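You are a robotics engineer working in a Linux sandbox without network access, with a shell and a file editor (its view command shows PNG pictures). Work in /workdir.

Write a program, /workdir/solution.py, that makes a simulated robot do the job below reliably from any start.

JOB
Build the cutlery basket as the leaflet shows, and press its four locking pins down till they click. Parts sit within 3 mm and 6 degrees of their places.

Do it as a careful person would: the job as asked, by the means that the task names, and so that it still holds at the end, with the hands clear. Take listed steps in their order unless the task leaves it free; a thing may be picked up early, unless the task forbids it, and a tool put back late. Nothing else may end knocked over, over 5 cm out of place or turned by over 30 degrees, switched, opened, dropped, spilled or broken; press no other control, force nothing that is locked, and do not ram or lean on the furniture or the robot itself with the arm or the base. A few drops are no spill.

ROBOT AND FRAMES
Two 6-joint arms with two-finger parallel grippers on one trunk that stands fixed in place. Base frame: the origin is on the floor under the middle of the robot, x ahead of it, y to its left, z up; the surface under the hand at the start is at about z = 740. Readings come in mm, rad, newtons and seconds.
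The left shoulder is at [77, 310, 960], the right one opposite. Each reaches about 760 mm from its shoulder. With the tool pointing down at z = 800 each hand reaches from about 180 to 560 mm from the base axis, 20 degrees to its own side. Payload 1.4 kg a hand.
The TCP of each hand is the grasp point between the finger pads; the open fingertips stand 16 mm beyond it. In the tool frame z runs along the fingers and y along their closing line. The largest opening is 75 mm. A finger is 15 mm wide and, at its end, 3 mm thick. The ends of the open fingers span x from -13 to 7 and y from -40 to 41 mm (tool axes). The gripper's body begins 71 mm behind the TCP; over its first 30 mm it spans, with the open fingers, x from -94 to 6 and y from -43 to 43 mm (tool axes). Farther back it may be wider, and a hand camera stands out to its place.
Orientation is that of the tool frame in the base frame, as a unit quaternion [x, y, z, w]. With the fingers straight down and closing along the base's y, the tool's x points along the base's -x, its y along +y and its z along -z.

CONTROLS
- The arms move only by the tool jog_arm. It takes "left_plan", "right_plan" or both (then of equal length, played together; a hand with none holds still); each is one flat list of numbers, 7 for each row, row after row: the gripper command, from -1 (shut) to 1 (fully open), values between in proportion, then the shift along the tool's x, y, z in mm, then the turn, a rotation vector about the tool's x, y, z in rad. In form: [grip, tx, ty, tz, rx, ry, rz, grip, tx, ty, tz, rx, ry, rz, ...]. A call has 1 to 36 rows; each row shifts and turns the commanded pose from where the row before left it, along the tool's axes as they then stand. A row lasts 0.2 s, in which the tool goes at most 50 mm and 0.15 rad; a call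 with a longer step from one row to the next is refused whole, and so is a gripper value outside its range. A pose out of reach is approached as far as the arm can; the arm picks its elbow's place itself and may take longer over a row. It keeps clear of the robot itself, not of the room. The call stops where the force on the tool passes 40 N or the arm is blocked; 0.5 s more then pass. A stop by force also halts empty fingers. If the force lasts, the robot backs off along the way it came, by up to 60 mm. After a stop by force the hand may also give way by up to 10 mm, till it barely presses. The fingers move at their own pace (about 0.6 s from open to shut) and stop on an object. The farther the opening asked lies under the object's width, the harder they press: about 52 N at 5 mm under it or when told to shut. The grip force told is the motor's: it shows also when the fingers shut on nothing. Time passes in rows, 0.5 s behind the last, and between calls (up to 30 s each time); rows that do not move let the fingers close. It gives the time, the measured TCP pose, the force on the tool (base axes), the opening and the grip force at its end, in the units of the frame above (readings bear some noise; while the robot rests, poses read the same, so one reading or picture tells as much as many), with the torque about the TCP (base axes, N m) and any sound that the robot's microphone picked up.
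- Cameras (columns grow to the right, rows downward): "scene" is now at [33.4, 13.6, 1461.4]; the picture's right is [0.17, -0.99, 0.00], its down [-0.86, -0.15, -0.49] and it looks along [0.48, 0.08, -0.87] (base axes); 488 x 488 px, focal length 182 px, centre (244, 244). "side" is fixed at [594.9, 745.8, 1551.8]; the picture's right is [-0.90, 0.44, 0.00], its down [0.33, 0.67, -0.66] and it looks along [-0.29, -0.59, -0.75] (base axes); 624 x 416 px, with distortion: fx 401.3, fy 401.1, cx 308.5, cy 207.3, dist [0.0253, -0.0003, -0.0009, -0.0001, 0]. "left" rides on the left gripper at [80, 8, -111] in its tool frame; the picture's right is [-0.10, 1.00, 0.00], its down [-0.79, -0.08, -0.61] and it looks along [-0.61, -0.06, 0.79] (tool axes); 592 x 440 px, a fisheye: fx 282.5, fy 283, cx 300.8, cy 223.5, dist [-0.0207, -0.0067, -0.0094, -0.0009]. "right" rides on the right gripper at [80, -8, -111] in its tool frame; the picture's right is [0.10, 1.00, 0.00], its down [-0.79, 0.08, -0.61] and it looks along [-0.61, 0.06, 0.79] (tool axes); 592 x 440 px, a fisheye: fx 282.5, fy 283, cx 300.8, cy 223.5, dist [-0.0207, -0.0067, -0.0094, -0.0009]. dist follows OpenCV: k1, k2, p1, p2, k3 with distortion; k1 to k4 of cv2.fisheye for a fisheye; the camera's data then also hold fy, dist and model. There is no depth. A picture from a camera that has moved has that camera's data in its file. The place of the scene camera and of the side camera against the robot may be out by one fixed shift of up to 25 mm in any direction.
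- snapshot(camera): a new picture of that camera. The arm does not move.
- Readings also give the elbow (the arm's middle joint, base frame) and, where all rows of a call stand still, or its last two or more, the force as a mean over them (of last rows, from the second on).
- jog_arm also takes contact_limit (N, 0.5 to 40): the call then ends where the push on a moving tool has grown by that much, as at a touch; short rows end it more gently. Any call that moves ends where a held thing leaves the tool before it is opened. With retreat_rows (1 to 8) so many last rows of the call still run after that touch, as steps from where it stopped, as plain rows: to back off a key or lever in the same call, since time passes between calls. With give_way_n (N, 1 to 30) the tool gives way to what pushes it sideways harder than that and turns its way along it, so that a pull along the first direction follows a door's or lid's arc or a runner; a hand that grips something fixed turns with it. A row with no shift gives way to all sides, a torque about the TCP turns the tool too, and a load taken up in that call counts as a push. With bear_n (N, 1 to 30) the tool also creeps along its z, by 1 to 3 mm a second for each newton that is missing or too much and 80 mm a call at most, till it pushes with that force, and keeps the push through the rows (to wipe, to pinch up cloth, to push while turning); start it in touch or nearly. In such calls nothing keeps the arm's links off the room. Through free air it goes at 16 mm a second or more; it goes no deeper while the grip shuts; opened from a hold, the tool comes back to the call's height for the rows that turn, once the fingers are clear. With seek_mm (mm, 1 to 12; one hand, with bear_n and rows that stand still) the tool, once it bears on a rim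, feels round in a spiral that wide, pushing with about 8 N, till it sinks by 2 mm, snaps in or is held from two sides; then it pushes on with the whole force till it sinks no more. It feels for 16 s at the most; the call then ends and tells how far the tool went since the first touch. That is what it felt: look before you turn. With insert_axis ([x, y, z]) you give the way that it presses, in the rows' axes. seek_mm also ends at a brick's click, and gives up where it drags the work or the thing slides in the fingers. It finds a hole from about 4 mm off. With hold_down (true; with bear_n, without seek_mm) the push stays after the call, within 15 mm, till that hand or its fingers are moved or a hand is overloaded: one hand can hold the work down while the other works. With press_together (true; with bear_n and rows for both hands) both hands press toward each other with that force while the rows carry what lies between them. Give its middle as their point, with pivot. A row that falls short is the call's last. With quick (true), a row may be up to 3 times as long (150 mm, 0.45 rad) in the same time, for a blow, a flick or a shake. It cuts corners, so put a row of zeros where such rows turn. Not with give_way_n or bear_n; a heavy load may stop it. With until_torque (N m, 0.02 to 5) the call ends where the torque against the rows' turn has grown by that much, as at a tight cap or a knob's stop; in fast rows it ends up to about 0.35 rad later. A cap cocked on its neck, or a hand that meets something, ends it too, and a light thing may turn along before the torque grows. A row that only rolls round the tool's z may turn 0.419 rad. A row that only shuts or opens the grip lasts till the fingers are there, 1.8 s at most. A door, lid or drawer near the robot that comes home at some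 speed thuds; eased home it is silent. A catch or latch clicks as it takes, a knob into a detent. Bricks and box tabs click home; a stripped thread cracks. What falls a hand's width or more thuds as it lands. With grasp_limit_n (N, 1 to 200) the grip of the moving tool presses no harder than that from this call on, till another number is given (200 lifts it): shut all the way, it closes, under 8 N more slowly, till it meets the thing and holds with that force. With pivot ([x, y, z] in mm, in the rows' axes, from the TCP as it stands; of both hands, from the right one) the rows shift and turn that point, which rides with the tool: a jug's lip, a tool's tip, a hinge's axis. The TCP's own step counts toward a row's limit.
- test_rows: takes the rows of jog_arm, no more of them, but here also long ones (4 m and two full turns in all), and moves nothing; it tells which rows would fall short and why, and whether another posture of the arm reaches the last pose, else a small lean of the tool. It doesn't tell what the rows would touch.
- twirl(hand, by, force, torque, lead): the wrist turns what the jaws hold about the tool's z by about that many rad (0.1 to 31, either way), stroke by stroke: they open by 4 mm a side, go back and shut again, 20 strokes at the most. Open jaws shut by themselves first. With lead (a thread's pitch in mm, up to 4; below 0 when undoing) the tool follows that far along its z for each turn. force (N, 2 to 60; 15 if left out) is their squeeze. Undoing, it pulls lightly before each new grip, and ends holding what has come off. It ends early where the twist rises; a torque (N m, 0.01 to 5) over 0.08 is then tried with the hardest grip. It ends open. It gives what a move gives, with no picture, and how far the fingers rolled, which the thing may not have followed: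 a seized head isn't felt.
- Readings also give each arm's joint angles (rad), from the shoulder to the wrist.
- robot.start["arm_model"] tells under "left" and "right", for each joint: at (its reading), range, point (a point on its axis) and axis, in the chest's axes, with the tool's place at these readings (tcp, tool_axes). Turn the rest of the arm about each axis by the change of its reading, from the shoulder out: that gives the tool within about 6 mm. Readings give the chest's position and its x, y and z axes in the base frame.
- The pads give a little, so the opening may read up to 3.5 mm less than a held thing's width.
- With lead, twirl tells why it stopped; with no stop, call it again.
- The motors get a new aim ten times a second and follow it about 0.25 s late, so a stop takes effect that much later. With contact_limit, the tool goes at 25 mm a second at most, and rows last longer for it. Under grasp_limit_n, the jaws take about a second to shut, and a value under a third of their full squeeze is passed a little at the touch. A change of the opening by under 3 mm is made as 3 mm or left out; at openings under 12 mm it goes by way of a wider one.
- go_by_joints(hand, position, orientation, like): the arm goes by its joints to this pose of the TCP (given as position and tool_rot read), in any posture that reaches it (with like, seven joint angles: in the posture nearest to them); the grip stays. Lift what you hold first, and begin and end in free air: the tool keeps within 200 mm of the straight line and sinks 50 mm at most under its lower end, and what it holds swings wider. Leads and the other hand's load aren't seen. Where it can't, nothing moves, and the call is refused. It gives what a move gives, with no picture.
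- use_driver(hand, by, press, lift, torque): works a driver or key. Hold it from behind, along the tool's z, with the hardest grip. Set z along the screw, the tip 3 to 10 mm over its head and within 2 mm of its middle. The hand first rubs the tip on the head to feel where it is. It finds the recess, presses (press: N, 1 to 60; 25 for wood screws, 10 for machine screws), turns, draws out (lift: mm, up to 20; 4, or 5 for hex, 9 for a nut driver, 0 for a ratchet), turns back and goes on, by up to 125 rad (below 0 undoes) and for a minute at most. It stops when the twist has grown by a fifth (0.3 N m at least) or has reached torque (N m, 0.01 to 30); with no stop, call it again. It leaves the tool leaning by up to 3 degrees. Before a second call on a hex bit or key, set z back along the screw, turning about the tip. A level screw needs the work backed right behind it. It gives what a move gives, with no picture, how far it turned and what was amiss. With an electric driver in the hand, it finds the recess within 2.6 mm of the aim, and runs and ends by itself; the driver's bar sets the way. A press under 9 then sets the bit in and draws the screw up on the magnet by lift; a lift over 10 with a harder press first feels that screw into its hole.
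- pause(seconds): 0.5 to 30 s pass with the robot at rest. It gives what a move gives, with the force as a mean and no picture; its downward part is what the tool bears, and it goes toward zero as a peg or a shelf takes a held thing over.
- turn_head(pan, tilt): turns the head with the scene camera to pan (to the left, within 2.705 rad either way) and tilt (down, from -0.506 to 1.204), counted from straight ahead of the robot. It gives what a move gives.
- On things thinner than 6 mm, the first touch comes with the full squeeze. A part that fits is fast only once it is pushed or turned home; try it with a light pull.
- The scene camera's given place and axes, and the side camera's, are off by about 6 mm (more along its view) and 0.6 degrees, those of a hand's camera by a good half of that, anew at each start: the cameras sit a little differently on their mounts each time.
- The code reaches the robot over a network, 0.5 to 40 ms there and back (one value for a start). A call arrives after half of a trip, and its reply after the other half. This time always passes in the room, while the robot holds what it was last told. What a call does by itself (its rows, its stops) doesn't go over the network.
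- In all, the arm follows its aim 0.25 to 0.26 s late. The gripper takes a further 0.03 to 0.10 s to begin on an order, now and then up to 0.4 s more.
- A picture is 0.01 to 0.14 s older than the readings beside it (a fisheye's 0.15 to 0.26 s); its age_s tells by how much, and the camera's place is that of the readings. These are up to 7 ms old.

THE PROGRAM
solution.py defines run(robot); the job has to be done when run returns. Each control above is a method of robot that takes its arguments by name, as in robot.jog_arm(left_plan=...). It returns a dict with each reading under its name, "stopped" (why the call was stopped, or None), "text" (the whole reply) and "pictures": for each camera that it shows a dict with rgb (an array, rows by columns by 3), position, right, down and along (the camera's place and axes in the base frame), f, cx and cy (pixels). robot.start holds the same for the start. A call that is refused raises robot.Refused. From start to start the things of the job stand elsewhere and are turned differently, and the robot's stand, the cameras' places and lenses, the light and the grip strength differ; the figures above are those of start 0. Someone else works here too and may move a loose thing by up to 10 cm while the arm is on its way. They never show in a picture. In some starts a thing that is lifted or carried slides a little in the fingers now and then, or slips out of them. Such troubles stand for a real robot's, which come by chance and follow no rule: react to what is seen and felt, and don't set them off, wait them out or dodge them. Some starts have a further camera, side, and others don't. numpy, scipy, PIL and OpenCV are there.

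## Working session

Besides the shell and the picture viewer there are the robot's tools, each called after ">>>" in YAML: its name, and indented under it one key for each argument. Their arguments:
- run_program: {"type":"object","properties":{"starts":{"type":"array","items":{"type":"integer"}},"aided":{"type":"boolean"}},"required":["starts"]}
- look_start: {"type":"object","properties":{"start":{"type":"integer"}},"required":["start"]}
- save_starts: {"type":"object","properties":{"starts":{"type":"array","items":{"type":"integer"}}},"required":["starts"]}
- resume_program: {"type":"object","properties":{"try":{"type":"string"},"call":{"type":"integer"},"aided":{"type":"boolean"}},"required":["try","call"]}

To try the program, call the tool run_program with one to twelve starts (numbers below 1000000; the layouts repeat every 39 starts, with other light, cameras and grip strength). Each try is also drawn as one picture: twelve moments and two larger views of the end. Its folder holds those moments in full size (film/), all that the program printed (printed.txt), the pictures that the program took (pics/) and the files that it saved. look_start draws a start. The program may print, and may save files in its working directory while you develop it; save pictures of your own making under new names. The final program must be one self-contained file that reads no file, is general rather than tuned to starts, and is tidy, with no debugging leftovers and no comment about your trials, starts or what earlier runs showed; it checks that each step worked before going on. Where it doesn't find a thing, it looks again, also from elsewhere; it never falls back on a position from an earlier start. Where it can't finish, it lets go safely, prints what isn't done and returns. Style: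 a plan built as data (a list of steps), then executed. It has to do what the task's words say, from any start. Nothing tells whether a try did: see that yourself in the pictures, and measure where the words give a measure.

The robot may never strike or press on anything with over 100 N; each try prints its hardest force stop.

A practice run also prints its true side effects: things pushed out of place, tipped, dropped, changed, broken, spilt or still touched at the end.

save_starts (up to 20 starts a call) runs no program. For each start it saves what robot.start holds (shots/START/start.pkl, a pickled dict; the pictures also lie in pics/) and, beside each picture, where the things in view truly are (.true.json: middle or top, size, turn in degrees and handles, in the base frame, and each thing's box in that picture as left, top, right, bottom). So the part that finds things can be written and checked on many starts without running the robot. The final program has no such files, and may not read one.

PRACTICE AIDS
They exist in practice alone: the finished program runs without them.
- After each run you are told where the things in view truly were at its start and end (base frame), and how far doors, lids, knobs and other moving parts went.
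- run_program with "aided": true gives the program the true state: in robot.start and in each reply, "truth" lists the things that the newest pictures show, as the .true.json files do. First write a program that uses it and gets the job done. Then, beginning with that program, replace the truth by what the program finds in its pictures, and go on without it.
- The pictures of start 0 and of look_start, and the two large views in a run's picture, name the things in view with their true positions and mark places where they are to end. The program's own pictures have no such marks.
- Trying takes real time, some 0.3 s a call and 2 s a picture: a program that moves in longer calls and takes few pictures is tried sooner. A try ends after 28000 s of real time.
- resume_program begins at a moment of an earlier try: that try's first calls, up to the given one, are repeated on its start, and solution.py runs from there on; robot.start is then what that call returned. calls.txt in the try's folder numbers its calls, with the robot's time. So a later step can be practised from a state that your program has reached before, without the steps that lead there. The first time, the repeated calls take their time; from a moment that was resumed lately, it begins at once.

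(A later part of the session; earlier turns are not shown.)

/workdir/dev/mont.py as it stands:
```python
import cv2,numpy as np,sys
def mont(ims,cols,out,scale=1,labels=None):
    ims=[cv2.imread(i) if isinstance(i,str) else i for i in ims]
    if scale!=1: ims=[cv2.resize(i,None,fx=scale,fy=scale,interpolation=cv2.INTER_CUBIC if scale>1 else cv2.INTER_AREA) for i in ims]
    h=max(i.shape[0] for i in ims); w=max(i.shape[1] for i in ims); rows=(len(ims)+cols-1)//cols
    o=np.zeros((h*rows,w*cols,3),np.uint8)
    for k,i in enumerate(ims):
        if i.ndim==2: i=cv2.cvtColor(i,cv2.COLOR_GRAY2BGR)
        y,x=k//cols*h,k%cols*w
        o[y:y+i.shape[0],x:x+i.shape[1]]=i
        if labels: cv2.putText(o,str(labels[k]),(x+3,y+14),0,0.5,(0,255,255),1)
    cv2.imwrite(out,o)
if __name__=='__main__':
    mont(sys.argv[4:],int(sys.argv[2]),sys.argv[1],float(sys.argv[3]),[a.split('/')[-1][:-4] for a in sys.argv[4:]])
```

>>> run_program:
  starts: [41,42,46,47,49,50,55,56,57,31,45,48]
  aided: true

```text
start 41: the program ran to its end; ended at 481 s after 232 calls; force stops 0; side effects: none; picture: runs/023_start41/film.png
truly, at the start (base frame, mm): cutlery basket middle [359.0, 27.0, 775.0], turned -168.0 degrees; long divider middle [335.0, 313.0, 782.0], turned -1.0 degrees; long divider middle [334.0, 268.0, 782.0], turned -1.0 degrees; short divider middle [337.0, 447.0, 782.0], turned -1.0 degrees; short divider middle [337.0, 402.0, 782.0], turned -1.0 degrees; short divider middle [336.0, 357.0, 782.0], turned -1.0 degrees; top rail middle [333.0, -286.0, 751.0], turned -5.0 degrees; corner post middle [261.0, -253.0, 784.0], turned -95.0 degrees; corner post middle [466.0, -147.0, 775.0], turned 107.0 degrees; corner post middle [360.0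, -261.0, 784.0], turned -95.0 degrees; corner post middle [461.0, -252.0, 771.0], turned -39.0 degrees; locking pin middle [257.0, -308.0, 797.0], turned -95.0 degrees; locking pin middle [306.0, -312.0, 797.0], turned -95.0 degrees; locking pin middle [356.0, -316.0, 797.0], turned -95.0 degrees; locking pin middle [407.0, -319.0, 797.0], turned -95.0 degrees; rail tray middle [333.0, -286.0, 762.0], turned -95.0 degrees
truly, at the end (base frame, mm): cutlery basket middle [359.0, 27.0, 775.0], turned -168.0 degrees; long divider middle [366.0, -5.0, 783.0], turned 12.0 degrees; long divider middle [352.0, 60.0, 783.0], turned 12.0 degrees; short divider middle [293.0, 13.0, 783.0], turned -78.0 degrees; short divider middle [359.0, 28.0, 783.0], turned -78.0 degrees; short divider middle [424.0, 42.0, 783.0], turned -78.0 degrees; top rail middle [333.0, -286.0, 751.0], turned -5.0 degrees; corner post middle [261.0, -253.0, 784.0], turned -95.0 degrees; corner post middle [466.0, -147.0, 775.0], turned 107.0 degrees; corner post middle [360.0, -261.0, 784.0], turned -95.0 degrees; corner post middle [461.0, -252.0, 771.0], turned -39.0 degrees; locking pin middle [257.0, -308.0, 797.0], turned -95.0 degrees; locking pin middle [306.0, -312.0, 797.0], turned -95.0 degrees; locking pin middle [356.0, -316.0, 797.0], turned -95.0 degrees; locking pin middle [407.0, -319.0, 797.0], turned -95.0 degrees; rail tray middle [333.0, -286.0, 762.0], turned -95.0 degrees
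Setback: dropped for the test
The basket is built and its four pins are locked.
480.8 82 680

start 42: the program ran to its end; ended at 576 s after 291 calls; force stops 0; side effects: none; picture: runs/023_start42/film.png
truly, at the start (base frame, mm): cutlery basket middle [537.0, -112.0, 775.0], turned 3.0 degrees; long divider middle [475.0, 186.0, 782.0], turned 0.0 degrees; long divider middle [475.0, 141.0, 782.0], turned 0.0 degrees; short divider middle [475.0, 321.0, 782.0], turned 0.0 degrees; short divider middle [475.0, 276.0, 782.0], turned 0.0 degrees; short divider middle [475.0, 231.0, 782.0], turned 0.0 degrees; top rail middle [477.0, -397.0, 751.0], turned -5.0 degrees; corner post middle [404.0, -365.0, 784.0], turned -95.0 degrees; corner post middle [446.0, -243.0, 782.0], turned -71.0 degrees; corner post middle [504.0, -373.0, 784.0], turned -95.0 degrees; corner post middle [554.0, -377.0, 784.0], turned -95.0 degrees; locking pin middle [400.0, -420.0, 797.0], turned -95.0 degrees; locking pin middle [450.0, -424.0, 797.0], turned -95.0 degrees; locking pin middle [499.0, -428.0, 797.0], turned -95.0 degrees; locking pin middle [551.0, -430.0, 797.0], turned -95.0 degrees; divider tray middle [475.0, 231.0, 752.0], turned -90.0 degrees
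truly, at the end (base frame, mm): cutlery basket middle [405.0, -66.0, 775.0], turned 90.0 degrees; long divider middle [438.0, -66.0, 783.0], turned -90.0 degrees; long divider middle [372.0, -66.0, 783.0], turned 91.0 degrees; short divider middle [405.0, -66.0, 783.0], turned 1.0 degrees; short divider middle [405.0, -133.0, 783.0], turned 0.0 degrees; short divider middle [405.0, 1.0, 783.0], turned 1.0 degrees; top rail middle [477.0, -397.0, 751.0], turned -5.0 degrees; corner post middle [404.0, -365.0, 784.0], turned -95.0 degrees; corner post middle [480.0, -249.0, 751.0], turned -94.0 degrees; corner post middle [504.0, -373.0, 784.0], turned -95.0 degrees; corner post middle [554.0, -377.0, 784.0], turned -95.0 degrees; locking pin middle [400.0, -420.0, 797.0], turned -95.0 degrees; locking pin middle [450.0, -424.0, 797.0], turned -95.0 degrees; locking pin middle [499.0, -428.0, 797.0], turned -95.0 degrees; locking pin middle [551.0, -430.0, 797.0], turned -95.0 degrees; divider tray middle [475.0, 231.0, 752.0], turned -90.0 degrees
Setback: dropped for the test
Setback: the fingers don't get round the long divider
The basket is built and its four pins are locked.
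575.3 108 828

start 46: the program ran to its end; ended at 731 s after 334 calls; force stops 0; side effects: none; picture: runs/023_start46/film.png
truly, at the start (base frame, mm): cutlery basket middle [509.0, 66.0, 775.0], turned -88.0 degrees; long divider middle [467.0, 340.0, 782.0], turned -3.0 degrees; long divider middle [465.0, 295.0, 782.0], turned -3.0 degrees; short divider middle [473.0, 474.0, 782.0], turned -3.0 degrees; short divider middle [471.0, 429.0, 782.0], turned -3.0 degrees; short divider middle [469.0, 385.0, 782.0], turned -3.0 degrees; top rail middle [490.0, -290.0, 751.0], turned -4.0 degrees; corner post middle [417.0, -257.0, 784.0], turned -94.0 degrees; corner post middle [518.0, -212.0, 765.0], turned 5.0 degrees; corner post middle [580.0, -125.0, 751.0], turned 176.0 degrees; corner post middle [566.0, -268.0, 784.0], turned -94.0 degrees; locking pin middle [413.0, -313.0, 797.0], turned -94.0 degrees; locking pin middle [463.0, -316.0, 797.0], turned -94.0 degrees; locking pin middle [513.0, -320.0, 797.0], turned -94.0 degrees; locking pin middle [564.0, -322.0, 797.0], turned -94.0 degrees; divider tray middle [469.0, 385.0, 752.0], turned -93.0 degrees
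truly, at the end (base frame, mm): cutlery basket middle [393.0, 23.0, 775.0], turned -91.0 degrees; long divider middle [360.0, 23.0, 783.0], turned -91.0 degrees; long divider middle [426.0, 22.0, 783.0], turned -91.0 degrees; short divider middle [392.0, -45.0, 783.0], turned 0.0 degrees; short divider middle [394.0, 23.0, 783.0], turned -1.0 degrees; short divider middle [394.0, 90.0, 783.0], turned -1.0 degrees; top rail middle [490.0, -290.0, 751.0], turned -4.0 degrees; corner post middle [417.0, -257.0, 784.0], turned -94.0 degrees; corner post middle [518.0, -212.0, 765.0], turned 5.0 degrees; corner post middle [580.0, -125.0, 751.0], turned 176.0 degrees; corner post middle [566.0, -268.0, 784.0], turned -94.0 degrees; locking pin middle [413.0, -313.0, 797.0], turned -94.0 degrees; locking pin middle [463.0, -316.0, 797.0], turned -94.0 degrees; locking pin middle [513.0, -320.0, 797.0], turned -94.0 degrees; locking pin middle [564.0, -322.0, 797.0], turned -94.0 degrees; rail tray middle [490.0, -290.0, 762.0], turned -94.0 degrees
Setback: dropped for the test
Setback: a short divider isn't found
Setback: the short divider isn't where it was
The basket is built and its four pins are locked.
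730.9 122 994

start 47: the program ran to its end; ended at 638 s after 345 calls; force stops 0; side effects: none; picture: runs/023_start47/film.png
truly, at the start (base frame, mm): cutlery basket middle [351.0, 47.0, 775.0], turned 77.0 degrees; long divider middle [381.0, 366.0, 782.0], turned -6.0 degrees; long divider middle [376.0, 321.0, 782.0], turned -6.0 degrees; short divider middle [394.0, 500.0, 782.0], turned -6.0 degrees; short divider middle [390.0, 455.0, 782.0], turned -6.0 degrees; short divider middle [385.0, 411.0, 782.0], turned -6.0 degrees; top rail middle [377.0, -273.0, 751.0], turned -2.0 degrees; corner post middle [303.0, -244.0, 784.0], turned -92.0 degrees; corner post middle [477.0, -217.0, 759.0], turned -58.0 degrees; corner post middle [403.0, -247.0, 784.0], turned -92.0 degrees; corner post middle [453.0, -248.0, 784.0], turned -92.0 degrees; locking pin middle [302.0, -299.0, 797.0], turned -92.0 degrees; locking pin middle [351.0, -301.0, 797.0], turned -92.0 degrees; locking pin middle [401.0, -302.0, 797.0], turned -92.0 degrees; locking pin middle [453.0, -302.0, 797.0], turned -92.0 degrees; rail tray middle [377.0, -273.0, 762.0], turned -92.0 degrees
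truly, at the end (base frame, mm): cutlery basket middle [351.0, 48.0, 775.0], turned 77.0 degrees; long divider middle [383.0, 41.0, 783.0], turned -103.0 degrees; long divider middle [319.0, 55.0, 783.0], turned 77.0 degrees; short divider middle [336.0, -18.0, 783.0], turned -12.0 degrees; short divider middle [351.0, 48.0, 783.0], turned -12.0 degrees; short divider middle [365.0, 113.0, 783.0], turned -12.0 degrees; top rail middle [377.0, -273.0, 751.0], turned -2.0 degrees; corner post middle [303.0, -244.0, 784.0], turned -92.0 degrees; corner post middle [477.0, -217.0, 759.0], turned -58.0 degrees; corner post middle [403.0, -247.0, 784.0], turned -92.0 degrees; corner post middle [453.0, -248.0, 784.0], turned -92.0 degrees; locking pin middle [302.0, -299.0, 797.0], turned -92.0 degrees; locking pin middle [351.0, -301.0, 797.0], turned -92.0 degrees; locking pin middle [401.0, -302.0, 797.0], turned -92.0 degrees; locking pin middle [453.0, -302.0, 797.0], turned -92.0 degrees; rail tray middle [377.0, -273.0, 762.0], turned -92.0 degrees
Setback: dropped for the test
Setback: the long divider doesn't go right down
The basket is built and its four pins are locked.
637.9 127 959

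start 49: the program ran to its end; ended at 840 s after 478 calls; force stops 3, the hardest at 41 N; side effects: none; picture: runs/023_start49/film.png
truly, at the start (base frame, mm): cutlery basket middle [472.0, -76.0, 775.0], turned -90.0 degrees; long divider middle [503.0, 208.0, 782.0], turned 7.0 degrees; long divider middle [509.0, 163.0, 782.0], turned 7.0 degrees; short divider middle [486.0, 342.0, 782.0], turned 7.0 degrees; short divider middle [491.0, 297.0, 782.0], turned 7.0 degrees; short divider middle [497.0, 252.0, 782.0], turned 7.0 degrees; top rail middle [472.0, -399.0, 751.0], turned 2.0 degrees; corner post middle [396.0, -375.0, 784.0], turned -88.0 degrees; corner post middle [505.0, -248.0, 775.0], turned -110.0 degrees; corner post middle [656.0, -403.0, 775.0], turned -155.0 degrees; corner post middle [368.0, -328.0, 764.0], turned 49.0 degrees; locking pin middle [399.0, -430.0, 797.0], turned -88.0 degrees; locking pin middle [449.0, -429.0, 797.0], turned -88.0 degrees; locking pin middle [498.0, -427.0, 797.0], turned -88.0 degrees; locking pin middle [550.0, -424.0, 797.0], turned -88.0 degrees; divider tray middle [497.0, 252.0, 752.0], turned -83.0 degrees
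truly, at the end (base frame, mm): cutlery basket middle [379.0, -27.0, 775.0], turned -85.0 degrees; long divider middle [422.0, -23.0, 783.0], turned -85.0 degrees; long divider middle [346.0, -30.0, 783.0], turned 95.0 degrees; short divider middle [487.0, 350.0, 782.0], turned 5.0 degrees; short divider middle [387.0, -92.0, 825.0], turned 5.0 degrees; short divider middle [495.0, 260.0, 782.0], turned 5.0 degrees; top rail middle [472.0, -399.0, 751.0], turned 2.0 degrees; corner post middle [396.0, -375.0, 784.0], turned -88.0 degrees; corner post middle [505.0, -248.0, 775.0], turned -110.0 degrees; corner post middle [656.0, -403.0, 775.0], turned -155.0 degrees; corner post middle [368.0, -328.0, 764.0], turned 49.0 degrees; locking pin middle [399.0, -430.0, 797.0], turned -88.0 degrees; locking pin middle [449.0, -429.0, 797.0], turned -88.0 degrees; locking pin middle [498.0, -427.0, 797.0], turned -88.0 degrees; locking pin middle [550.0, -424.0, 797.0], turned -88.0 degrees; rail tray middle [472.0, -399.0, 762.0], turned -88.0 degrees
Setback: dropped for the test
Setback: the short divider isn't where it was
Setback: the short divider isn't where it was
Setback: the short divider isn't where it was
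Setback: the right arm was stopped in row 6 (right hand): the force on the tool passed its limit at 41 N (the readings are from after the stop); the commanded pose is now the measured one
Setback: the right arm was stopped in row 6 (right hand): the force on the tool passed its limit at 41 N (the readings are from after the stop); the commanded pose is now the measured one
Setback: the right arm was stopped in row 1 (right hand): the force on the tool passed its limit at 41 N (the readings are from after the stop); the commanded pose is now the measured one
Setback: the short divider isn't where it was
Not done: fit short divider 1 of 3; fit short divider 2 of 3; fit short divider 3 of 3
840.3 111 1084

start 50: the program ran to its end; ended at 580 s after 281 calls; force stops 0; side effects: none; picture: runs/023_start50/film.png
truly, at the start (base frame, mm): cutlery basket middle [532.0, 37.0, 775.0], turned -75.0 degrees; long divider middle [542.0, 310.0, 782.0], turned 1.0 degrees; long divider middle [542.0, 265.0, 782.0], turned 1.0 degrees; short divider middle [541.0, 445.0, 782.0], turned 1.0 degrees; short divider middle [541.0, 400.0, 782.0], turned 1.0 degrees; short divider middle [542.0, 355.0, 782.0], turned 1.0 degrees; top rail middle [518.0, -285.0, 751.0], turned 0.0 degrees; corner post middle [443.0, -259.0, 784.0], turned -90.0 degrees; corner post middle [493.0, -258.0, 784.0], turned -90.0 degrees; corner post middle [463.0, -206.0, 765.0], turned 170.0 degrees; corner post middle [593.0, -258.0, 784.0], turned -90.0 degrees; locking pin middle [444.0, -314.0, 797.0], turned -90.0 degrees; locking pin middle [494.0, -314.0, 797.0], turned -90.0 degrees; locking pin middle [543.0, -314.0, 797.0], turned -90.0 degrees; locking pin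 middle [595.0, -312.0, 797.0], turned -90.0 degrees; divider tray middle [542.0, 355.0, 752.0], turned -89.0 degrees
truly, at the end (base frame, mm): cutlery basket middle [457.0, 22.0, 775.0], turned -90.0 degrees; long divider middle [489.0, 22.0, 783.0], turned -90.0 degrees; long divider middle [423.0, 22.0, 783.0], turned -90.0 degrees; short divider middle [456.0, 22.0, 783.0], turned 0.0 degrees; short divider middle [456.0, -45.0, 783.0], turned 0.0 degrees; short divider middle [457.0, 89.0, 783.0], turned 0.0 degrees; top rail middle [518.0, -285.0, 751.0], turned 0.0 degrees; corner post middle [443.0, -259.0, 784.0], turned -90.0 degrees; corner post middle [493.0, -258.0, 784.0], turned -90.0 degrees; corner post middle [463.0, -206.0, 765.0], turned 170.0 degrees; corner post middle [593.0, -258.0, 784.0], turned -90.0 degrees; locking pin middle [444.0, -314.0, 797.0], turned -90.0 degrees; locking pin middle [494.0, -314.0, 797.0], turned -90.0 degrees; locking pin middle [543.0, -314.0, 797.0], turned -90.0 degrees; locking pin middle [595.0, -312.0, 797.0], turned -90.0 degrees; rail tray middle [518.0, -285.0, 762.0], turned -90.0 degrees
Setback: dropped for the test
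Setback: the fingers have missed the short divider
Setback: the fingers don't get round the short divider
The basket is built and its four pins are locked.
580.3 96 773

start 55: the program ran to its end; ended at 565 s after 278 calls; force stops 0; side effects: none; picture: runs/023_start55/film.png
truly, at the start (base frame, mm): cutlery basket middle [484.0, -115.0, 775.0], turned 157.0 degrees; long divider middle [509.0, 165.0, 782.0], turned 1.0 degrees; long divider middle [510.0, 120.0, 782.0], turned 1.0 degrees; short divider middle [506.0, 300.0, 782.0], turned 1.0 degrees; short divider middle [507.0, 255.0, 782.0], turned 1.0 degrees; short divider middle [508.0, 210.0, 782.0], turned 1.0 degrees; top rail middle [494.0, -476.0, 751.0], turned 3.0 degrees; corner post middle [418.0, -453.0, 784.0], turned -87.0 degrees; corner post middle [421.0, -308.0, 751.0], turned -3.0 degrees; corner post middle [461.0, -298.0, 775.0], turned -92.0 degrees; corner post middle [568.0, -446.0, 784.0], turned -87.0 degrees; locking pin middle [421.0, -508.0, 797.0], turned -87.0 degrees; locking pin middle [471.0, -506.0, 797.0], turned -87.0 degrees; locking pin middle [520.0, -504.0, 797.0], turned -87.0 degrees; locking pin middle [572.0, -500.0, 797.0], turned -87.0 degrees; divider tray middle [508.0, 210.0, 752.0], turned -89.0 degrees
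truly, at the end (base frame, mm): cutlery basket middle [412.0, -87.0, 775.0], turned -90.0 degrees; long divider middle [445.0, -87.0, 783.0], turned -90.0 degrees; long divider middle [379.0, -87.0, 783.0], turned -90.0 degrees; short divider middle [412.0, -20.0, 783.0], turned 0.0 degrees; short divider middle [412.0, -87.0, 783.0], turned 0.0 degrees; short divider middle [411.0, -154.0, 783.0], turned 0.0 degrees; top rail middle [494.0, -476.0, 751.0], turned 3.0 degrees; corner post middle [418.0, -453.0, 784.0], turned -87.0 degrees; corner post middle [421.0, -308.0, 751.0], turned -3.0 degrees; corner post middle [461.0, -298.0, 775.0], turned -92.0 degrees; corner post middle [568.0, -446.0, 784.0], turned -87.0 degrees; locking pin middle [421.0, -508.0, 797.0], turned -87.0 degrees; locking pin middle [471.0, -506.0, 797.0], turned -87.0 degrees; locking pin middle [520.0, -504.0, 797.0], turned -87.0 degrees; locking pin middle [572.0, -500.0, 797.0], turned -87.0 degrees; rail tray middle [494.0, -476.0, 762.0], turned -87.0 degrees
Setback: dropped for the test
The basket is built and its four pins are locked.
564.6 105 813

start 56: the program ran to its end; ended at 554 s after 281 calls; force stops 0; side effects: basket short is still touched; picture: runs/023_start56/film.png
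truly, at the start (base frame, mm): cutlery basket middle [405.0, -125.0, 775.0], turned -90.0 degrees; long divider middle [373.0, 124.0, 782.0], turned 1.0 degrees; long divider middle [373.0, 79.0, 782.0], turned 1.0 degrees; short divider middle [371.0, 259.0, 782.0], turned 1.0 degrees; short divider middle [372.0, 214.0, 782.0], turned 1.0 degrees; short divider middle [372.0, 169.0, 782.0], turned 1.0 degrees; top rail middle [381.0, -446.0, 751.0], turned 4.0 degrees; corner post middle [305.0, -425.0, 784.0], turned -86.0 degrees; corner post middle [354.0, -421.0, 784.0], turned -86.0 degrees; corner post middle [501.0, -284.0, 782.0], turned 48.0 degrees; corner post middle [454.0, -413.0, 784.0], turned -86.0 degrees; locking pin middle [309.0, -480.0, 797.0], turned -86.0 degrees; locking pin middle [359.0, -476.0, 797.0], turned -86.0 degrees; locking pin middle [409.0, -473.0, 797.0], turned -86.0 degrees; locking pin middle [460.0, -467.0, 797.0], turned -86.0 degrees; rail tray middle [381.0, -446.0, 762.0], turned -86.0 degrees
truly, at the end (base frame, mm): cutlery basket middle [473.0, 151.0, 775.0], turned -99.0 degrees; long divider middle [530.0, 192.0, 857.0], turned 148.0 degrees; long divider middle [505.0, 147.0, 783.0], turned 81.0 degrees; short divider middle [224.0, 452.0, 782.0], turned 50.0 degrees; short divider middle [259.0, 242.0, 779.0], turned 28.0 degrees; short divider middle [603.0, 185.0, 844.0], turned -122.0 degrees; top rail middle [381.0, -446.0, 751.0], turned 4.0 degrees; corner post middle [305.0, -425.0, 784.0], turned -86.0 degrees; corner post middle [354.0, -421.0, 784.0], turned -86.0 degrees; corner post middle [448.0, -290.0, 751.0], turned 94.0 degrees; corner post middle [454.0, -413.0, 784.0], turned -86.0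 degrees; locking pin middle [309.0, -480.0, 797.0], turned -86.0 degrees; locking pin middle [359.0, -476.0, 797.0], turned -86.0 degrees; locking pin middle [409.0, -473.0, 797.0], turned -86.0 degrees; locking pin middle [460.0, -467.0, 797.0], turned -86.0 degrees; rail tray middle [381.0, -446.0, 762.0], turned -86.0 degrees
Setback: dropped for the test
Setback: the fingers don't get round the short divider
Setback: the left arm can't reach its goal
Setback: the left arm can't reach the seat of the short divider
Setback: the left arm can't reach the seat of the short divider
Setback: the divider tray isn't where it was
Setback: the divider tray is lost
Setback: the divider tray is lost
Setback: the divider tray is lost
Not done: fit short divider 2 of 3; fit short divider 3 of 3
554.3 87 851

start 57: the program ran to its end; ended at 539 s after 253 calls; force stops 0; side effects: none; picture: runs/023_start57/film.png
truly, at the start (base frame, mm): cutlery basket middle [565.0, -124.0, 775.0], turned 87.0 degrees; long divider middle [494.0, 165.0, 782.0], turned 3.0 degrees; long divider middle [496.0, 120.0, 782.0], turned 3.0 degrees; short divider middle [487.0, 300.0, 782.0], turned 3.0 degrees; short divider middle [489.0, 255.0, 782.0], turned 3.0 degrees; short divider middle [492.0, 210.0, 782.0], turned 3.0 degrees; top rail middle [491.0, -468.0, 751.0], turned 9.0 degrees; corner post middle [413.0, -453.0, 784.0], turned -81.0 degrees; corner post middle [687.0, -395.0, 759.0], turned -149.0 degrees; corner post middle [676.0, -319.0, 751.0], turned -66.0 degrees; corner post middle [561.0, -430.0, 784.0], turned -81.0 degrees; locking pin middle [422.0, -508.0, 797.0], turned -81.0 degrees; locking pin middle [471.0, -500.0, 797.0],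 turned -81.0 degrees; locking pin middle [520.0, -492.0, 797.0], turned -81.0 degrees; locking pin middle [571.0, -483.0, 797.0], turned -81.0 degrees; divider tray middle [492.0, 210.0, 752.0], turned -87.0 degrees
truly, at the end (base frame, mm): cutlery basket middle [407.0, -99.0, 775.0], turned 90.0 degrees; long divider middle [439.0, -99.0, 783.0], turned -90.0 degrees; long divider middle [373.0, -98.0, 783.0], turned -90.0 degrees; short divider middle [407.0, -32.0, 783.0], turned 0.0 degrees; short divider middle [407.0, -99.0, 783.0], turned 0.0 degrees; short divider middle [406.0, -166.0, 783.0], turned 0.0 degrees; top rail middle [491.0, -468.0, 751.0], turned 9.0 degrees; corner post middle [413.0, -453.0, 784.0], turned -81.0 degrees; corner post middle [687.0, -395.0, 759.0], turned -149.0 degrees; corner post middle [676.0, -319.0, 751.0], turned -66.0 degrees; corner post middle [561.0, -430.0, 784.0], turned -81.0 degrees; locking pin middle [422.0, -508.0, 797.0], turned -81.0 degrees; locking pin middle [471.0, -500.0, 797.0], turned -81.0 degrees; locking pin middle [520.0, -492.0, 797.0], turned -81.0 degrees; locking pin middle [571.0, -483.0, 797.0], turned -81.0 degrees; rail tray middle [491.0, -468.0, 762.0], turned -81.0 degrees
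Setback: dropped for the test
The basket is built and its four pins are locked.
538.6 95 772

start 31: the program ran to its end; ended at 517 s after 253 calls; force stops 0; side effects: none; picture: runs/023_start31/film.png
truly, at the start (base frame, mm): cutlery basket middle [357.0, -19.0, 775.0], turned 91.0 degrees; long divider middle [392.0, 267.0, 782.0], turned -7.0 degrees; long divider middle [387.0, 222.0, 782.0], turned -7.0 degrees; short divider middle [408.0, 401.0, 782.0], turned -7.0 degrees; short divider middle [403.0, 356.0, 782.0], turned -7.0 degrees; short divider middle [397.0, 312.0, 782.0], turned -7.0 degrees; top rail middle [388.0, -344.0, 751.0], turned 1.0 degrees; corner post middle [313.0, -319.0, 784.0], turned -89.0 degrees; corner post middle [363.0, -318.0, 784.0], turned -89.0 degrees; corner post middle [367.0, -266.0, 765.0], turned -129.0 degrees; corner post middle [584.0, -359.0, 751.0], turned 37.0 degrees; locking pin middle [314.0, -374.0, 797.0], turned -89.0 degrees; locking pin middle [364.0, -373.0, 797.0], turned -89.0 degrees; locking pin middle [414.0, -373.0, 797.0], turned -89.0 degrees; locking pin middle [465.0, -370.0, 797.0], turned -89.0 degrees; rail tray middle [388.0, -344.0, 762.0], turned -89.0 degrees
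truly, at the end (base frame, mm): cutlery basket middle [357.0, -19.0, 775.0], turned 91.0 degrees; long divider middle [324.0, -19.0, 783.0], turned -89.0 degrees; long divider middle [390.0, -18.0, 783.0], turned -89.0 degrees; short divider middle [355.0, 48.0, 783.0], turned 1.0 degrees; short divider middle [356.0, -19.0, 783.0], turned 1.0 degrees; short divider middle [358.0, -86.0, 783.0], turned 1.0 degrees; top rail middle [388.0, -344.0, 751.0], turned 1.0 degrees; corner post middle [313.0, -319.0, 784.0], turned -89.0 degrees; corner post middle [363.0, -318.0, 784.0], turned -89.0 degrees; corner post middle [367.0, -266.0, 765.0], turned -129.0 degrees; corner post middle [584.0, -359.0, 751.0], turned 37.0 degrees; locking pin middle [314.0, -374.0, 797.0], turned -89.0 degrees; locking pin middle [364.0, -373.0, 797.0], turned -89.0 degrees; locking pin middle [414.0, -373.0, 797.0], turned -89.0 degrees; locking pin middle [465.0, -370.0, 797.0], turned -89.0 degrees; divider tray middle [397.0, 312.0, 752.0], turned -97.0 degrees
Setback: dropped for the test
The basket is built and its four pins are locked.
516.6 95 773

start 45: the program ran to its end; ended at 755 s after 332 calls; force stops 0; side effects: none; picture: runs/023_start45/film.png
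truly, at the start (base frame, mm): cutlery basket middle [466.0, -46.0, 775.0], turned 4.0 degrees; long divider middle [443.0, 230.0, 782.0], turned -4.0 degrees; long divider middle [440.0, 185.0, 782.0], turned -4.0 degrees; short divider middle [453.0, 364.0, 782.0], turned -4.0 degrees; short divider middle [450.0, 319.0, 782.0], turned -4.0 degrees; short divider middle [446.0, 275.0, 782.0], turned -4.0 degrees; top rail middle [440.0, -358.0, 751.0], turned -1.0 degrees; corner post middle [365.0, -329.0, 784.0], turned -91.0 degrees; corner post middle [550.0, -196.0, 775.0], turned 74.0 degrees; corner post middle [643.0, -243.0, 766.0], turned 104.0 degrees; corner post middle [273.0, -248.0, 786.0], turned -111.0 degrees; locking pin middle [365.0, -385.0, 797.0], turned -91.0 degrees; locking pin middle [415.0, -386.0, 797.0], turned -91.0 degrees; locking pin middle [464.0, -387.0, 797.0], turned -91.0 degrees; locking pin middle [516.0, -386.0, 797.0], turned -91.0 degrees; rail tray middle [440.0, -358.0, 762.0], turned -91.0 degrees
truly, at the end (base frame, mm): cutlery basket middle [360.0, -32.0, 775.0], turned 90.0 degrees; long divider middle [393.0, -31.0, 783.0], turned -90.0 degrees; long divider middle [327.0, -31.0, 783.0], turned -90.0 degrees; short divider middle [396.0, 147.0, 754.0], turned -2.0 degrees; short divider middle [360.0, -31.0, 783.0], turned 0.0 degrees; short divider middle [360.0, -98.0, 783.0], turned 0.0 degrees; top rail middle [440.0, -358.0, 751.0], turned -1.0 degrees; corner post middle [365.0, -329.0, 784.0], turned -91.0 degrees; corner post middle [550.0, -196.0, 775.0], turned 74.0 degrees; corner post middle [643.0, -243.0, 766.0], turned 104.0 degrees; corner post middle [273.0, -248.0, 786.0], turned -111.0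 degrees; locking pin middle [365.0, -385.0, 797.0], turned -91.0 degrees; locking pin middle [415.0, -386.0, 797.0], turned -91.0 degrees; locking pin middle [464.0, -387.0, 797.0], turned -91.0 degrees; locking pin middle [516.0, -386.0, 797.0], turned -91.0 degrees; rail tray middle [440.0, -358.0, 762.0], turned -91.0 degrees
Setback: dropped for the test
Setback: a post isn't found
Setback: the fingers don't get round the short divider
Setback: the fingers have missed the short divider
Setback: the short divider isn't where it was
Setback: a short divider isn't found
Setback: the fingers don't get round the short divider
Not done: fit short divider 3 of 3
754.7 118 1010

start 48: the program ran to its end; ended at 537 s after 258 calls; force stops 0; side effects: none; picture: runs/023_start48/film.png
truly, at the start (base frame, mm): cutlery basket middle [601.0, -28.0, 775.0], turned -96.0 degrees; long divider middle [520.0, 241.0, 782.0], turned -3.0 degrees; long divider middle [518.0, 196.0, 782.0], turned -3.0 degrees; short divider middle [527.0, 376.0, 782.0], turned -3.0 degrees; short divider middle [525.0, 331.0, 782.0], turned -3.0 degrees; short divider middle [523.0, 286.0, 782.0], turned -3.0 degrees; top rail middle [535.0, -340.0, 751.0], turned 0.0 degrees; corner post middle [409.0, -365.0, 772.0], turned 141.0 degrees; corner post middle [456.0, -261.0, 765.0], turned 171.0 degrees; corner post middle [418.0, -244.0, 769.0], turned 173.0 degrees; corner post middle [736.0, -224.0, 766.0], turned 34.0 degrees; locking pin middle [460.0, -369.0, 797.0], turned -90.0 degrees; locking pin middle [510.0, -369.0, 797.0], turned -90.0 degrees; locking pin middle [560.0, -369.0, 797.0], turned -90.0 degrees; locking pin middle [611.0, -367.0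, 797.0], turned -90.0 degrees; divider tray middle [523.0, 286.0, 752.0], turned -93.0 degrees
truly, at the end (base frame, mm): cutlery basket middle [451.0, -13.0, 775.0], turned -90.0 degrees; long divider middle [484.0, -13.0, 783.0], turned -90.0 degrees; long divider middle [418.0, -13.0, 783.0], turned -90.0 degrees; short divider middle [451.0, -80.0, 783.0], turned 0.0 degrees; short divider middle [451.0, -13.0, 783.0], turned 0.0 degrees; short divider middle [451.0, 54.0, 783.0], turned 0.0 degrees; top rail middle [535.0, -340.0, 751.0], turned 0.0 degrees; corner post middle [409.0, -365.0, 772.0], turned 141.0 degrees; corner post middle [456.0, -261.0, 765.0], turned 171.0 degrees; corner post middle [418.0, -244.0, 769.0], turned 173.0 degrees; corner post middle [736.0, -224.0, 766.0], turned 34.0 degrees; locking pin middle [460.0, -369.0, 797.0], turned -90.0 degrees; locking pin middle [510.0, -369.0, 797.0], turned -90.0 degrees; locking pin middle [560.0, -369.0, 797.0], turned -90.0 degrees; locking pin middle [611.0, -367.0, 797.0], turned -90.0 degrees; rail tray middle [535.0, -340.0, 762.0], turned -90.0 degrees
Setback: dropped for the test
The basket is built and its four pins are locked.
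537.1 96 753
```

```bash
cd /workdir/runs/023_start56; awk '/DROP/{f=1} f' log.txt | cut -c1-260 | head -120
```

```text
[218|111] DROP short divider 3 0.74 [448.6 -33.1 853.7]
[218|111] PRINT Setback: dropped for the test
[219|112]   grip 32 32.5
[221|114]   grip 32 32.2
[222|115] SEEK short divider [446.7 -32.9 853.2]
[232|118]   v41 r sh:70/0.96 le:30/0.91(1.8) 
[236|120]   v42 r sh:70/0.96 
[239|122]   v43 r sh:70/0.96 
[243|124]   v44 r sh:70/0.96 
[243|124]   sweep short divider 0 False [446.6 -32.9 853.2] 0.12
[243|124]   sweep short divider 0 False [446.6 -32.9 853.2] 0.12
[248|126]   v45 r sh:70/0.96 
[252|128]   v46 r sh:70/0.96 
[261|131]   v47 l sh:70/0.96 
[264|133]   v48 l sh:70/0.96 
[268|135]   v49 l sh:70/0.96 
[268|135]   flat [(0.86, [440.0, 125.0, 761.0], [-0.16, -0.99, 0.01])]
[268|135] POSTS [([440.0, 125.0, 761.0], 89), ([374.0, 214.0, 746.0], 0), ([374.0, 259.0, 746.0], 0)]
[268|135] FOUND short divider [440.  124.4 762.2]
[268|135] SEEK post [ 405.4 -395.3  739.9]
[281|138]   v50 r pi:38/0.92(1.8) sh:0/0.00! 
[284|140]   v51 r sh:0/0.00! le:52/0.89(1.8) 
[284|140]   sweep post 0 False [ 405.4 -395.3  739.9] 0.19
[289|142]   v52 r sh:0/0.00! 
[293|144]   v53 r lo:27/0.98(1.7) sh:0/0.00! 
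[296|146]   v54 r sh:0/0.00! 
[299|148]   v55 r sh:0/0.00! 
[302|150]   v56 r sh:0/0.00! 
[302|150]   loose [(1.0, [451.0, -292.0, 750.0]), (0.98, [307.0, -426.0, 785.0]), (0.98, [357.0, -423.0, 785.0]), (0.89, [458.0, -415.0, 785.0]), (0.46, [263.0, -336.0, 755.0])]
[302|150] POSTS [([451.0, -292.0, 750.0], 89), ([307.0, -426.0, 785.0], 0), ([357.0, -423.0, 785.0], 0), ([458.0, -415.0, 785.0], 0)]
[302|150] FOUND post [ 451.9 -291.   747.8]
[302|150] TAKE short divider left cost 8.0 at [439.5 124.1 762.3] tool z [0.01, -0.33, -0.95] phi -180 grip [-66.8  -7.9  14.8] 65.69999999999999 q [ 0.5  0.9  1.3  0.8  1.3 -1.6]
[328|153]   v57 l ba:61/0.61(2.5) sh:83/0.91 
[331|154]   run 0 [ 0.2  0.3 -0.5] 
[331|155]   v58 l ba:48/0.60 sh:80/0.92 
[335|156]   run 22 [ 2.5 -1.  -6.4] 
[335|156] PRINT Setback: the fingers don't get round the short divider
[336|157]   grip 32 32.5
[338|159]   grip 65.69999999999999 65.2
[340|161] TAKE short divider left cost 9.1 at [439.3 123.7 762.7] tool z [0.14, -0.07, -0.99] phi 0 grip [-66.8  -9.   23. ] 65.69999999999999 q [0.4 0.9 1.3 0.8 1.6 1.5]
[350|164]   v59 l ba:100/0.75(3.1) sh:135/0.90 sh:28/0.88(1.8) 
[353|165]   run 0 [ 1.8 -1.3  0.7] 
[353|166]   v60 l ba:86/0.75 sh:131/0.90 
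[355|167]   run 0 [-2.   0.1 -1.9] 
[355|168]   v61 l ba:86/0.72 sh:127/0.91 
[358|169]   run 0 [ 0.5 -0.  -0.3] 
[358|170]   v62 l ba:85/0.71 sh:127/0.90 
[363|171]   run 22 [-0.7 -1.4 -0.6] 
[364|172]   grip 0 61.8
[366|173] PASS short divider left [400.   0. 900.]
[370|175]   v63 l ba:109/0.75 ra:321/0.87(2.2) lo:30/0.37! sh*:95/0.84 t-e [-0.3 -0.2 -1.8] tilt 31
[370|175] TAKE short divider right cost 4.3 at [396.    1.4 930. ] tool z [0.4, 0.38, -0.83] phi -15 grip [-16.5   0.   69. ] 24.0 q [0.6 0.1 1.8 0.6 1.5 1.1]
[375|177]   v64 r ba:262/0.89(2.3) sh*:84/0.52(3.2) po:83/0.80(1.9) t-e [-2.3  1.2 -2.9] tilt 31
[378|178]   run 0 [ 0.6 -0.3  2.1] 
[378|179]   v65 r ba:256/0.89 sh*:64/0.56(1.3) t-e [-1.3  1.6 -2.2] tilt 31
[382|180]   run 22 [ 0.7 -0.   1.5] 
[384|181]   grip 0 3.2
[384|182]   grip 65.69999999999999 65.8
[387|183] FIT short divider seat [298.9 -97.4 744.8] basket
[398|186]   v66 r ba:287/0.90(2.3) sh*:28/0.94(1.8) rel [-4.1  3.2 99.5][-4.1  1.  99. ] sd [0.6 1.8 2.9] in [ 2.4 -0.1 70.4] t-e [ 0.2 -0.4 -1.1] tilt 1
[401|187]   run 0 [0.2 0.7 2.1] [0.8 0.7 1.9]
[401|188]   v67 r ba:273/0.88 sh*:29/0.88 rel [-0.1  0.4 77.8][-0.1  1.3 78. ] sd [0.4 1.5 2.5] in [ 2.1 -0.1 70.4] t-e [ 0.3 -0.2 -0.8] tilt 0
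[403|189]   run 0 [ 1.1  0.3 -0.9] [0.6 0.3 0.4]
[403|190]   v68 r ba:269/0.88 sh*:28/0.92 rel [-0.3  0.7 73.6][-0.3  0.5 71.6] sd [0.3 1.3 2.2] in [ 2.  -0.1 70.4] t-e [ 0.1 -0.5 -0.5] tilt 1
[406|191]   run 0 [ 0.5 -0.1  1. ] [ 0.2 -0.1  2.2]
[406|192]   v69 r ba:264/0.87(1.7) sh*:28/0.91 rel [ 0.9 -0.3 71.6][ 0.9 -0.5 70.5] sd [0.3 1.1 2.1] in [ 1.9 -0.  70.4] t-e [-0.1 -0.5 -1.9] tilt 1
[408|193]   run 0 [-0.6 -0.1 -0.5] [-0.3 -0.1 -1.7]
[408|194]   v70 r ba:271/0.87 sh*:28/0.95 rel [-0.3 -0.5 72.6][-0.3 -0.1 72.9] sd [0.3 1.  2. ] in [ 1.8 -0.  70.4] t-e [ 0.1  0.  -0.7] tilt 0
[414|196]   v71 l ba:205/0.51(3.6) sh*:77/0.83 sh:69/0.92(1.5) rel [-0.7  0.  72.2][-0.7  0.8 71.5] sd [0.3 0.3 0.5] in [ 2.3 -0.  70.9] t-e [ 0.8  0.2 -0.7] tilt 0
[417|197]   run 10 [ 0.1  0.6 -0.8] [0.  0.6 0.3]
[419|198]   push 3 [298.3 -98.6 796. ] F [0.8 0.  0.4]
[419|199]   v72 r ba:257/0.87 sh*:26/0.92 rel [-1.2 -0.3 52. ][-1.2 -0.4 49.8] sd [0.3 0.7 1.1] in [ 2.2 -0.  70.8] t-e [-0.1  0.5 -0.8] tilt 1
[419|200]   v73 l ba:167/0.52 sh*:70/0.84 rel [-1.  -0.6 52.4][-1.1 -0.5 50.1] sd [0.2 0.3 0.4] in [ 2.  -0.1 70.7] t-e [-0.3  0.2 -1.1] tilt 1
[420|201]   push 3 [298.1 -98.6 796.1] F [0.7 0.1 1.3]
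[424|203]   push 6 [297.2 -96.9 746.2] F [ 1.3  0.4 14. ]
[425|204]   push 0 [297.4 -96.2 746.5] F [ 0.5 -1.1  8.9]
[427|205]   grip 24.0 24.1
[429|207]   v74 l ba:167/0.52 sh:40/0.87(1.1) rel [ 0.3 -0.4  2. ][ 0.3 -0.2  1.2] sd [0.5 0.4 0.8]  t-e [-0.6 -0.  -0.5] tilt 0
[429|208]   v75 r ba:233/0.82(1.7) sh:59/0.83 rel [ 0.3 -0.6  2.2][ 0.3 -0.1  1.4] sd [0.3 0.3 0.6]  t-e [-0.1 -0.1 -0.7] tilt 0
[429|208]   passed
[429|208] TAKE short divider left cost 3.1 at [375.  213.6 745.9] tool z [0.5, 0.0, -0.86] phi -30 grip [-5.6  0.  67.7] 24.0 q [0.3 0.2 2.4 0.1 1.8 0.3]
[440|211]   v76 l ba:152/0.59(4.2) diT:48/0.85(2.1) sh:70/0.96 
[443|212]   run 0 [ 1.1 -0.2  3.6] 
[443|213]   v77 l ba:142/0.48 sh:72/0.93 
[445|214]   run 0 [0.3 0.3 0.6] 
[445|215]   v78 l ba:139/0.46(1.0) sh:71/0.93 
[450|216]   run 22 [ 0.5 -0.9 -0. ] 
[451|217]   grip 0 3.2
[453|218] FIT short divider seat [431.6 -96.3 745.3] basket
[458|220]   v79 l ba:218/0.88 ra:291/0.78(3.7) sh*:33/0.86 po:22/0.82(1.8) rel [ -3.1   1.5 109. ][ -3.1   5.2 111.6] sd [0.4 1.1 1.8] in [28.3  0.1 61.2] t-e [ 0.4 -0.  -1.4] tilt 1
[461|221]   run 0 [-0.2  0.7  1.6] [0.5 0.7 1.1]
[461|222]   v80 l ba:263/0.48! raT:92/0.22! lo:71/0.23! sh:49/0.05! sh*:34/0.83 le:104/0.29! po:71/0.24! po:25/0.15! rel [ -4.5 -10.7  77.9][ -4.5 -11.8  78.6] sd [0.5 0.9 1.6] in [28.5  0.  61. ] t-e [ 9.5 -7.2 -1.3] tilt 0
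[461|222] PRINT Setback: the left arm can't reach its goal
[462|223]   grip 32 32.2
[470|228] FIT short divider seat [ 444.6 -102.5  745.2] basket
[470|228] PRINT Setback: the left arm can't reach the seat of the short divider
[471|229]   grip 32 32.2
[479|234] FIT short divider seat [ 444.6 -102.5  745.2] basket
[479|234] PRINT Setback: the left arm can't reach the seat of the short divider
[480|235]   grip 32 32.2
[488|240] FIT short divider seat [375.1 213.7 746. ] divider tray
[493|242]   TRUEMOVE cutlery basket [363. -96. 775.] [410. 130. 775.]
[493|242]   TRUEMOVE divider tray [372. 169. 752.] [289. 379. 752.]
[493|242]   v81 l ba:254/0.07! lo:53/0.02! diT:49/0.05! lo:33/0.00! sh*:32/0.61(2.2) sh:65/0.21! le:84/0.83(4.7) po:36/0.75(2.8) 
[493|242] PRINT Setback: the divider tray isn't where it was
[494|243]   grip 32 32.2
[496|245] SEEK divider tray [375.4 169.4 739.8]
[501|247]   TRUEMOVE cutlery basket [410. 130. 775.] [473. 151. 775.]
[501|247]   TRUEMOVE divider tray [289. 379. 752.] [288. 391. 752.]
[501|247]   v82 l diT:49/0.05! sh*:33/0.46(1.6) sh:65/0.21! 
[505|249]   v83 l diT:49/0.05! sh*:32/0.47 sh:65/0.21! 
[505|249]   sweep divider tray 0 False [375.4 169.4 739.8] 0.1
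[505|249]   sweep divider tray 104 False [375.4 169.4 739.8] 0.1
[505|249] PRINT Setback: the divider tray is lost
[507|250]   grip 32 32.2
[508|252] SEEK divider tray [375.4 169.4 739.8]
[512|254]   v84 l diT:49/0.05! sh*:31/0.48 sh:65/0.21! 
[516|256]   RECON short divider [-3.5 -1.2  1.7]
[516|256]   v85 l diT:49/0.05! sh*:33/0.74 sh:65/0.21! 
[516|256]   sweep divider tray 0 False [375.4 169.4 739.8] 0.1
```

View /workdir/runs/023_start56/film.png

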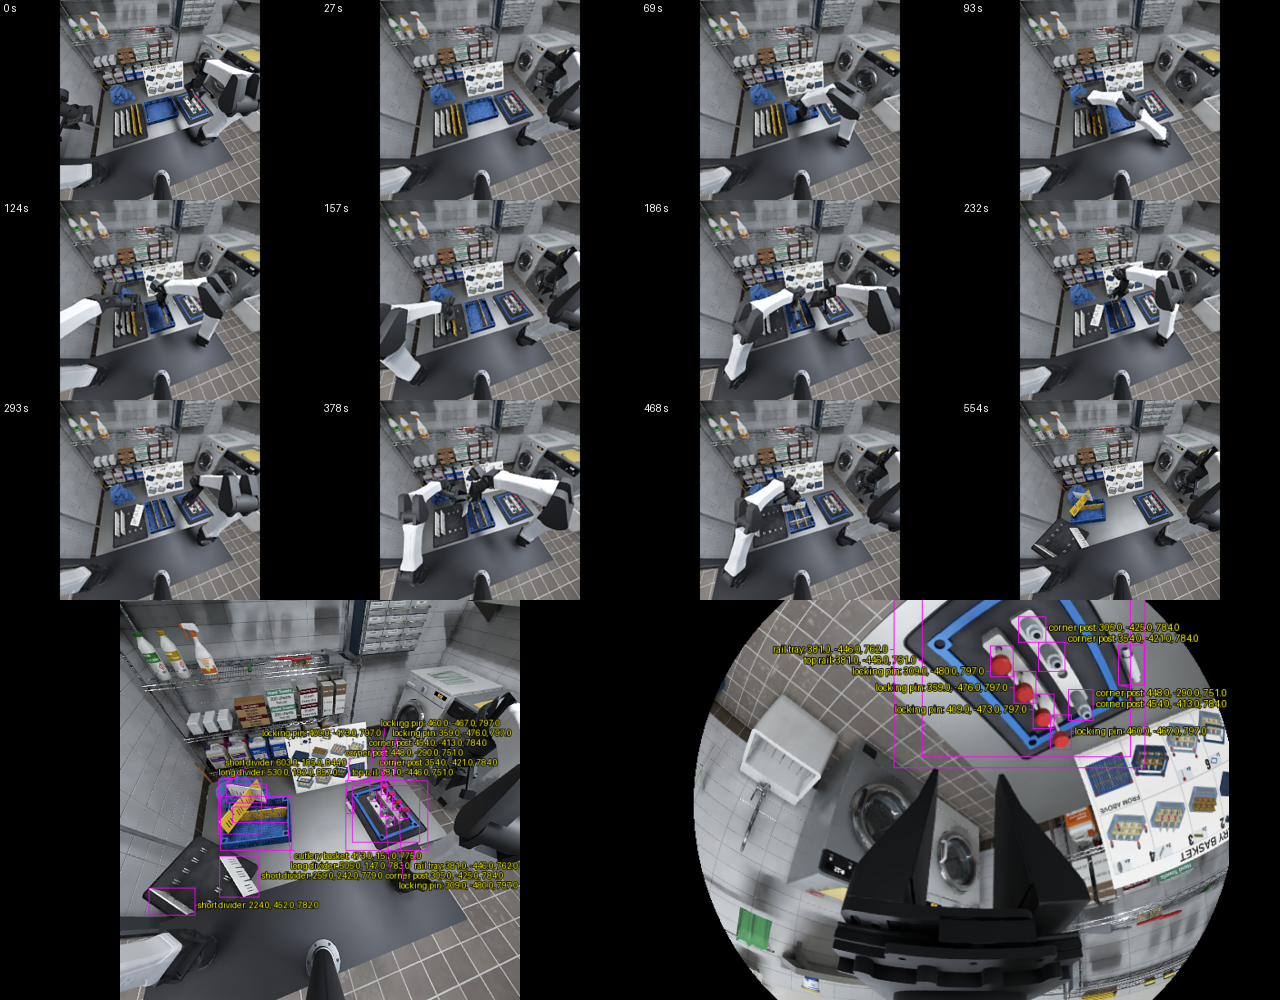

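```bash
cd /workdir/runs/023_start56; python3 ../../dev/mont.py /tmp/m.png 2 1 v79.jpg v80.jpg 2>&1 || python3 ../../dev/mont.py /tmp/m.png 2 1 v079.jpg v080.jpg; ls | grep -v jpg; sed -n 215,245p calls.txt | cut -c1-200
```

```text
[ WARN:0@0.007] global loadsave.cpp:275 findDecoder imread_('v79.jpg'): can't open/read file: check file path/integrity
[ WARN:0@0.007] global loadsave.cpp:275 findDecoder imread_('v80.jpg'): can't open/read file: check file path/integrity
Traceback (most recent call last):
  File "/workdir/runs/023_start56/../../dev/mont.py", line 14, in <module>
    mont(sys.argv[4:],int(sys.argv[2]),sys.argv[1],float(sys.argv[3]),[a.split('/')[-1][:-4] for a in sys.argv[4:]])
    ~~~~^^^^^^^^^^^^^^^^^^^^^^^^^^^^^^^^^^^^^^^^^^^^^^^^^^^^^^^^^^^^^^^^^^^^^^^^^^^^^^^^^^^^^^^^^^^^^^^^^^^^^^^^^^^^
  File "/workdir/runs/023_start56/../../dev/mont.py", line 5, in mont
    h=max(i.shape[0] for i in ims); w=max(i.shape[1] for i in ims); rows=(len(ims)+cols-1)//cols
  File "/workdir/runs/023_start56/../../dev/mont.py", line 5, in <genexpr>
    h=max(i.shape[0] for i in ims); w=max(i.shape[1] for i in ims); rows=(len(ims)+cols-1)//cols
          ^^^^^^^
AttributeError: 'NoneType' object has no attribute 'shape'
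calls.txt
film
film.png
job111.pkl
job156.pkl
job222.pkl
job228.pkl
job234.pkl
job242.pkl
job249.pkl
job256.pkl
log.txt
pics
printed.txt
solution.py
215 445.2 s snapshot
216 449.5 s jog_arm
217 450.7 s jog_arm
218 452.9 s jog_arm
219 458.3 s jog_arm
220 458.3 s snapshot
221 460.9 s jog_arm
222 461.0 s snapshot
223 462.5 s jog_arm
224 463.2 s go_by_joints
225 465.4 s jog_arm
226 467.6 s jog_arm
227 469.5 s jog_arm
228 470.3 s go_by_joints
229 471.2 s jog_arm
230 472.0 s go_by_joints
231 474.1 s jog_arm
232 476.3 s jog_arm
233 478.5 s jog_arm
234 479.2 s go_by_joints
235 480.2 s jog_arm
236 481.0 s go_by_joints
237 482.9 s jog_arm
238 484.9 s jog_arm
239 487.0 s jog_arm
240 487.8 s go_by_joints
241 493.2 s jog_arm
242 493.3 s snapshot
243 494.4 s jog_arm
244 495.2 s go_by_joints
245 496.0 s go_by_joints
```

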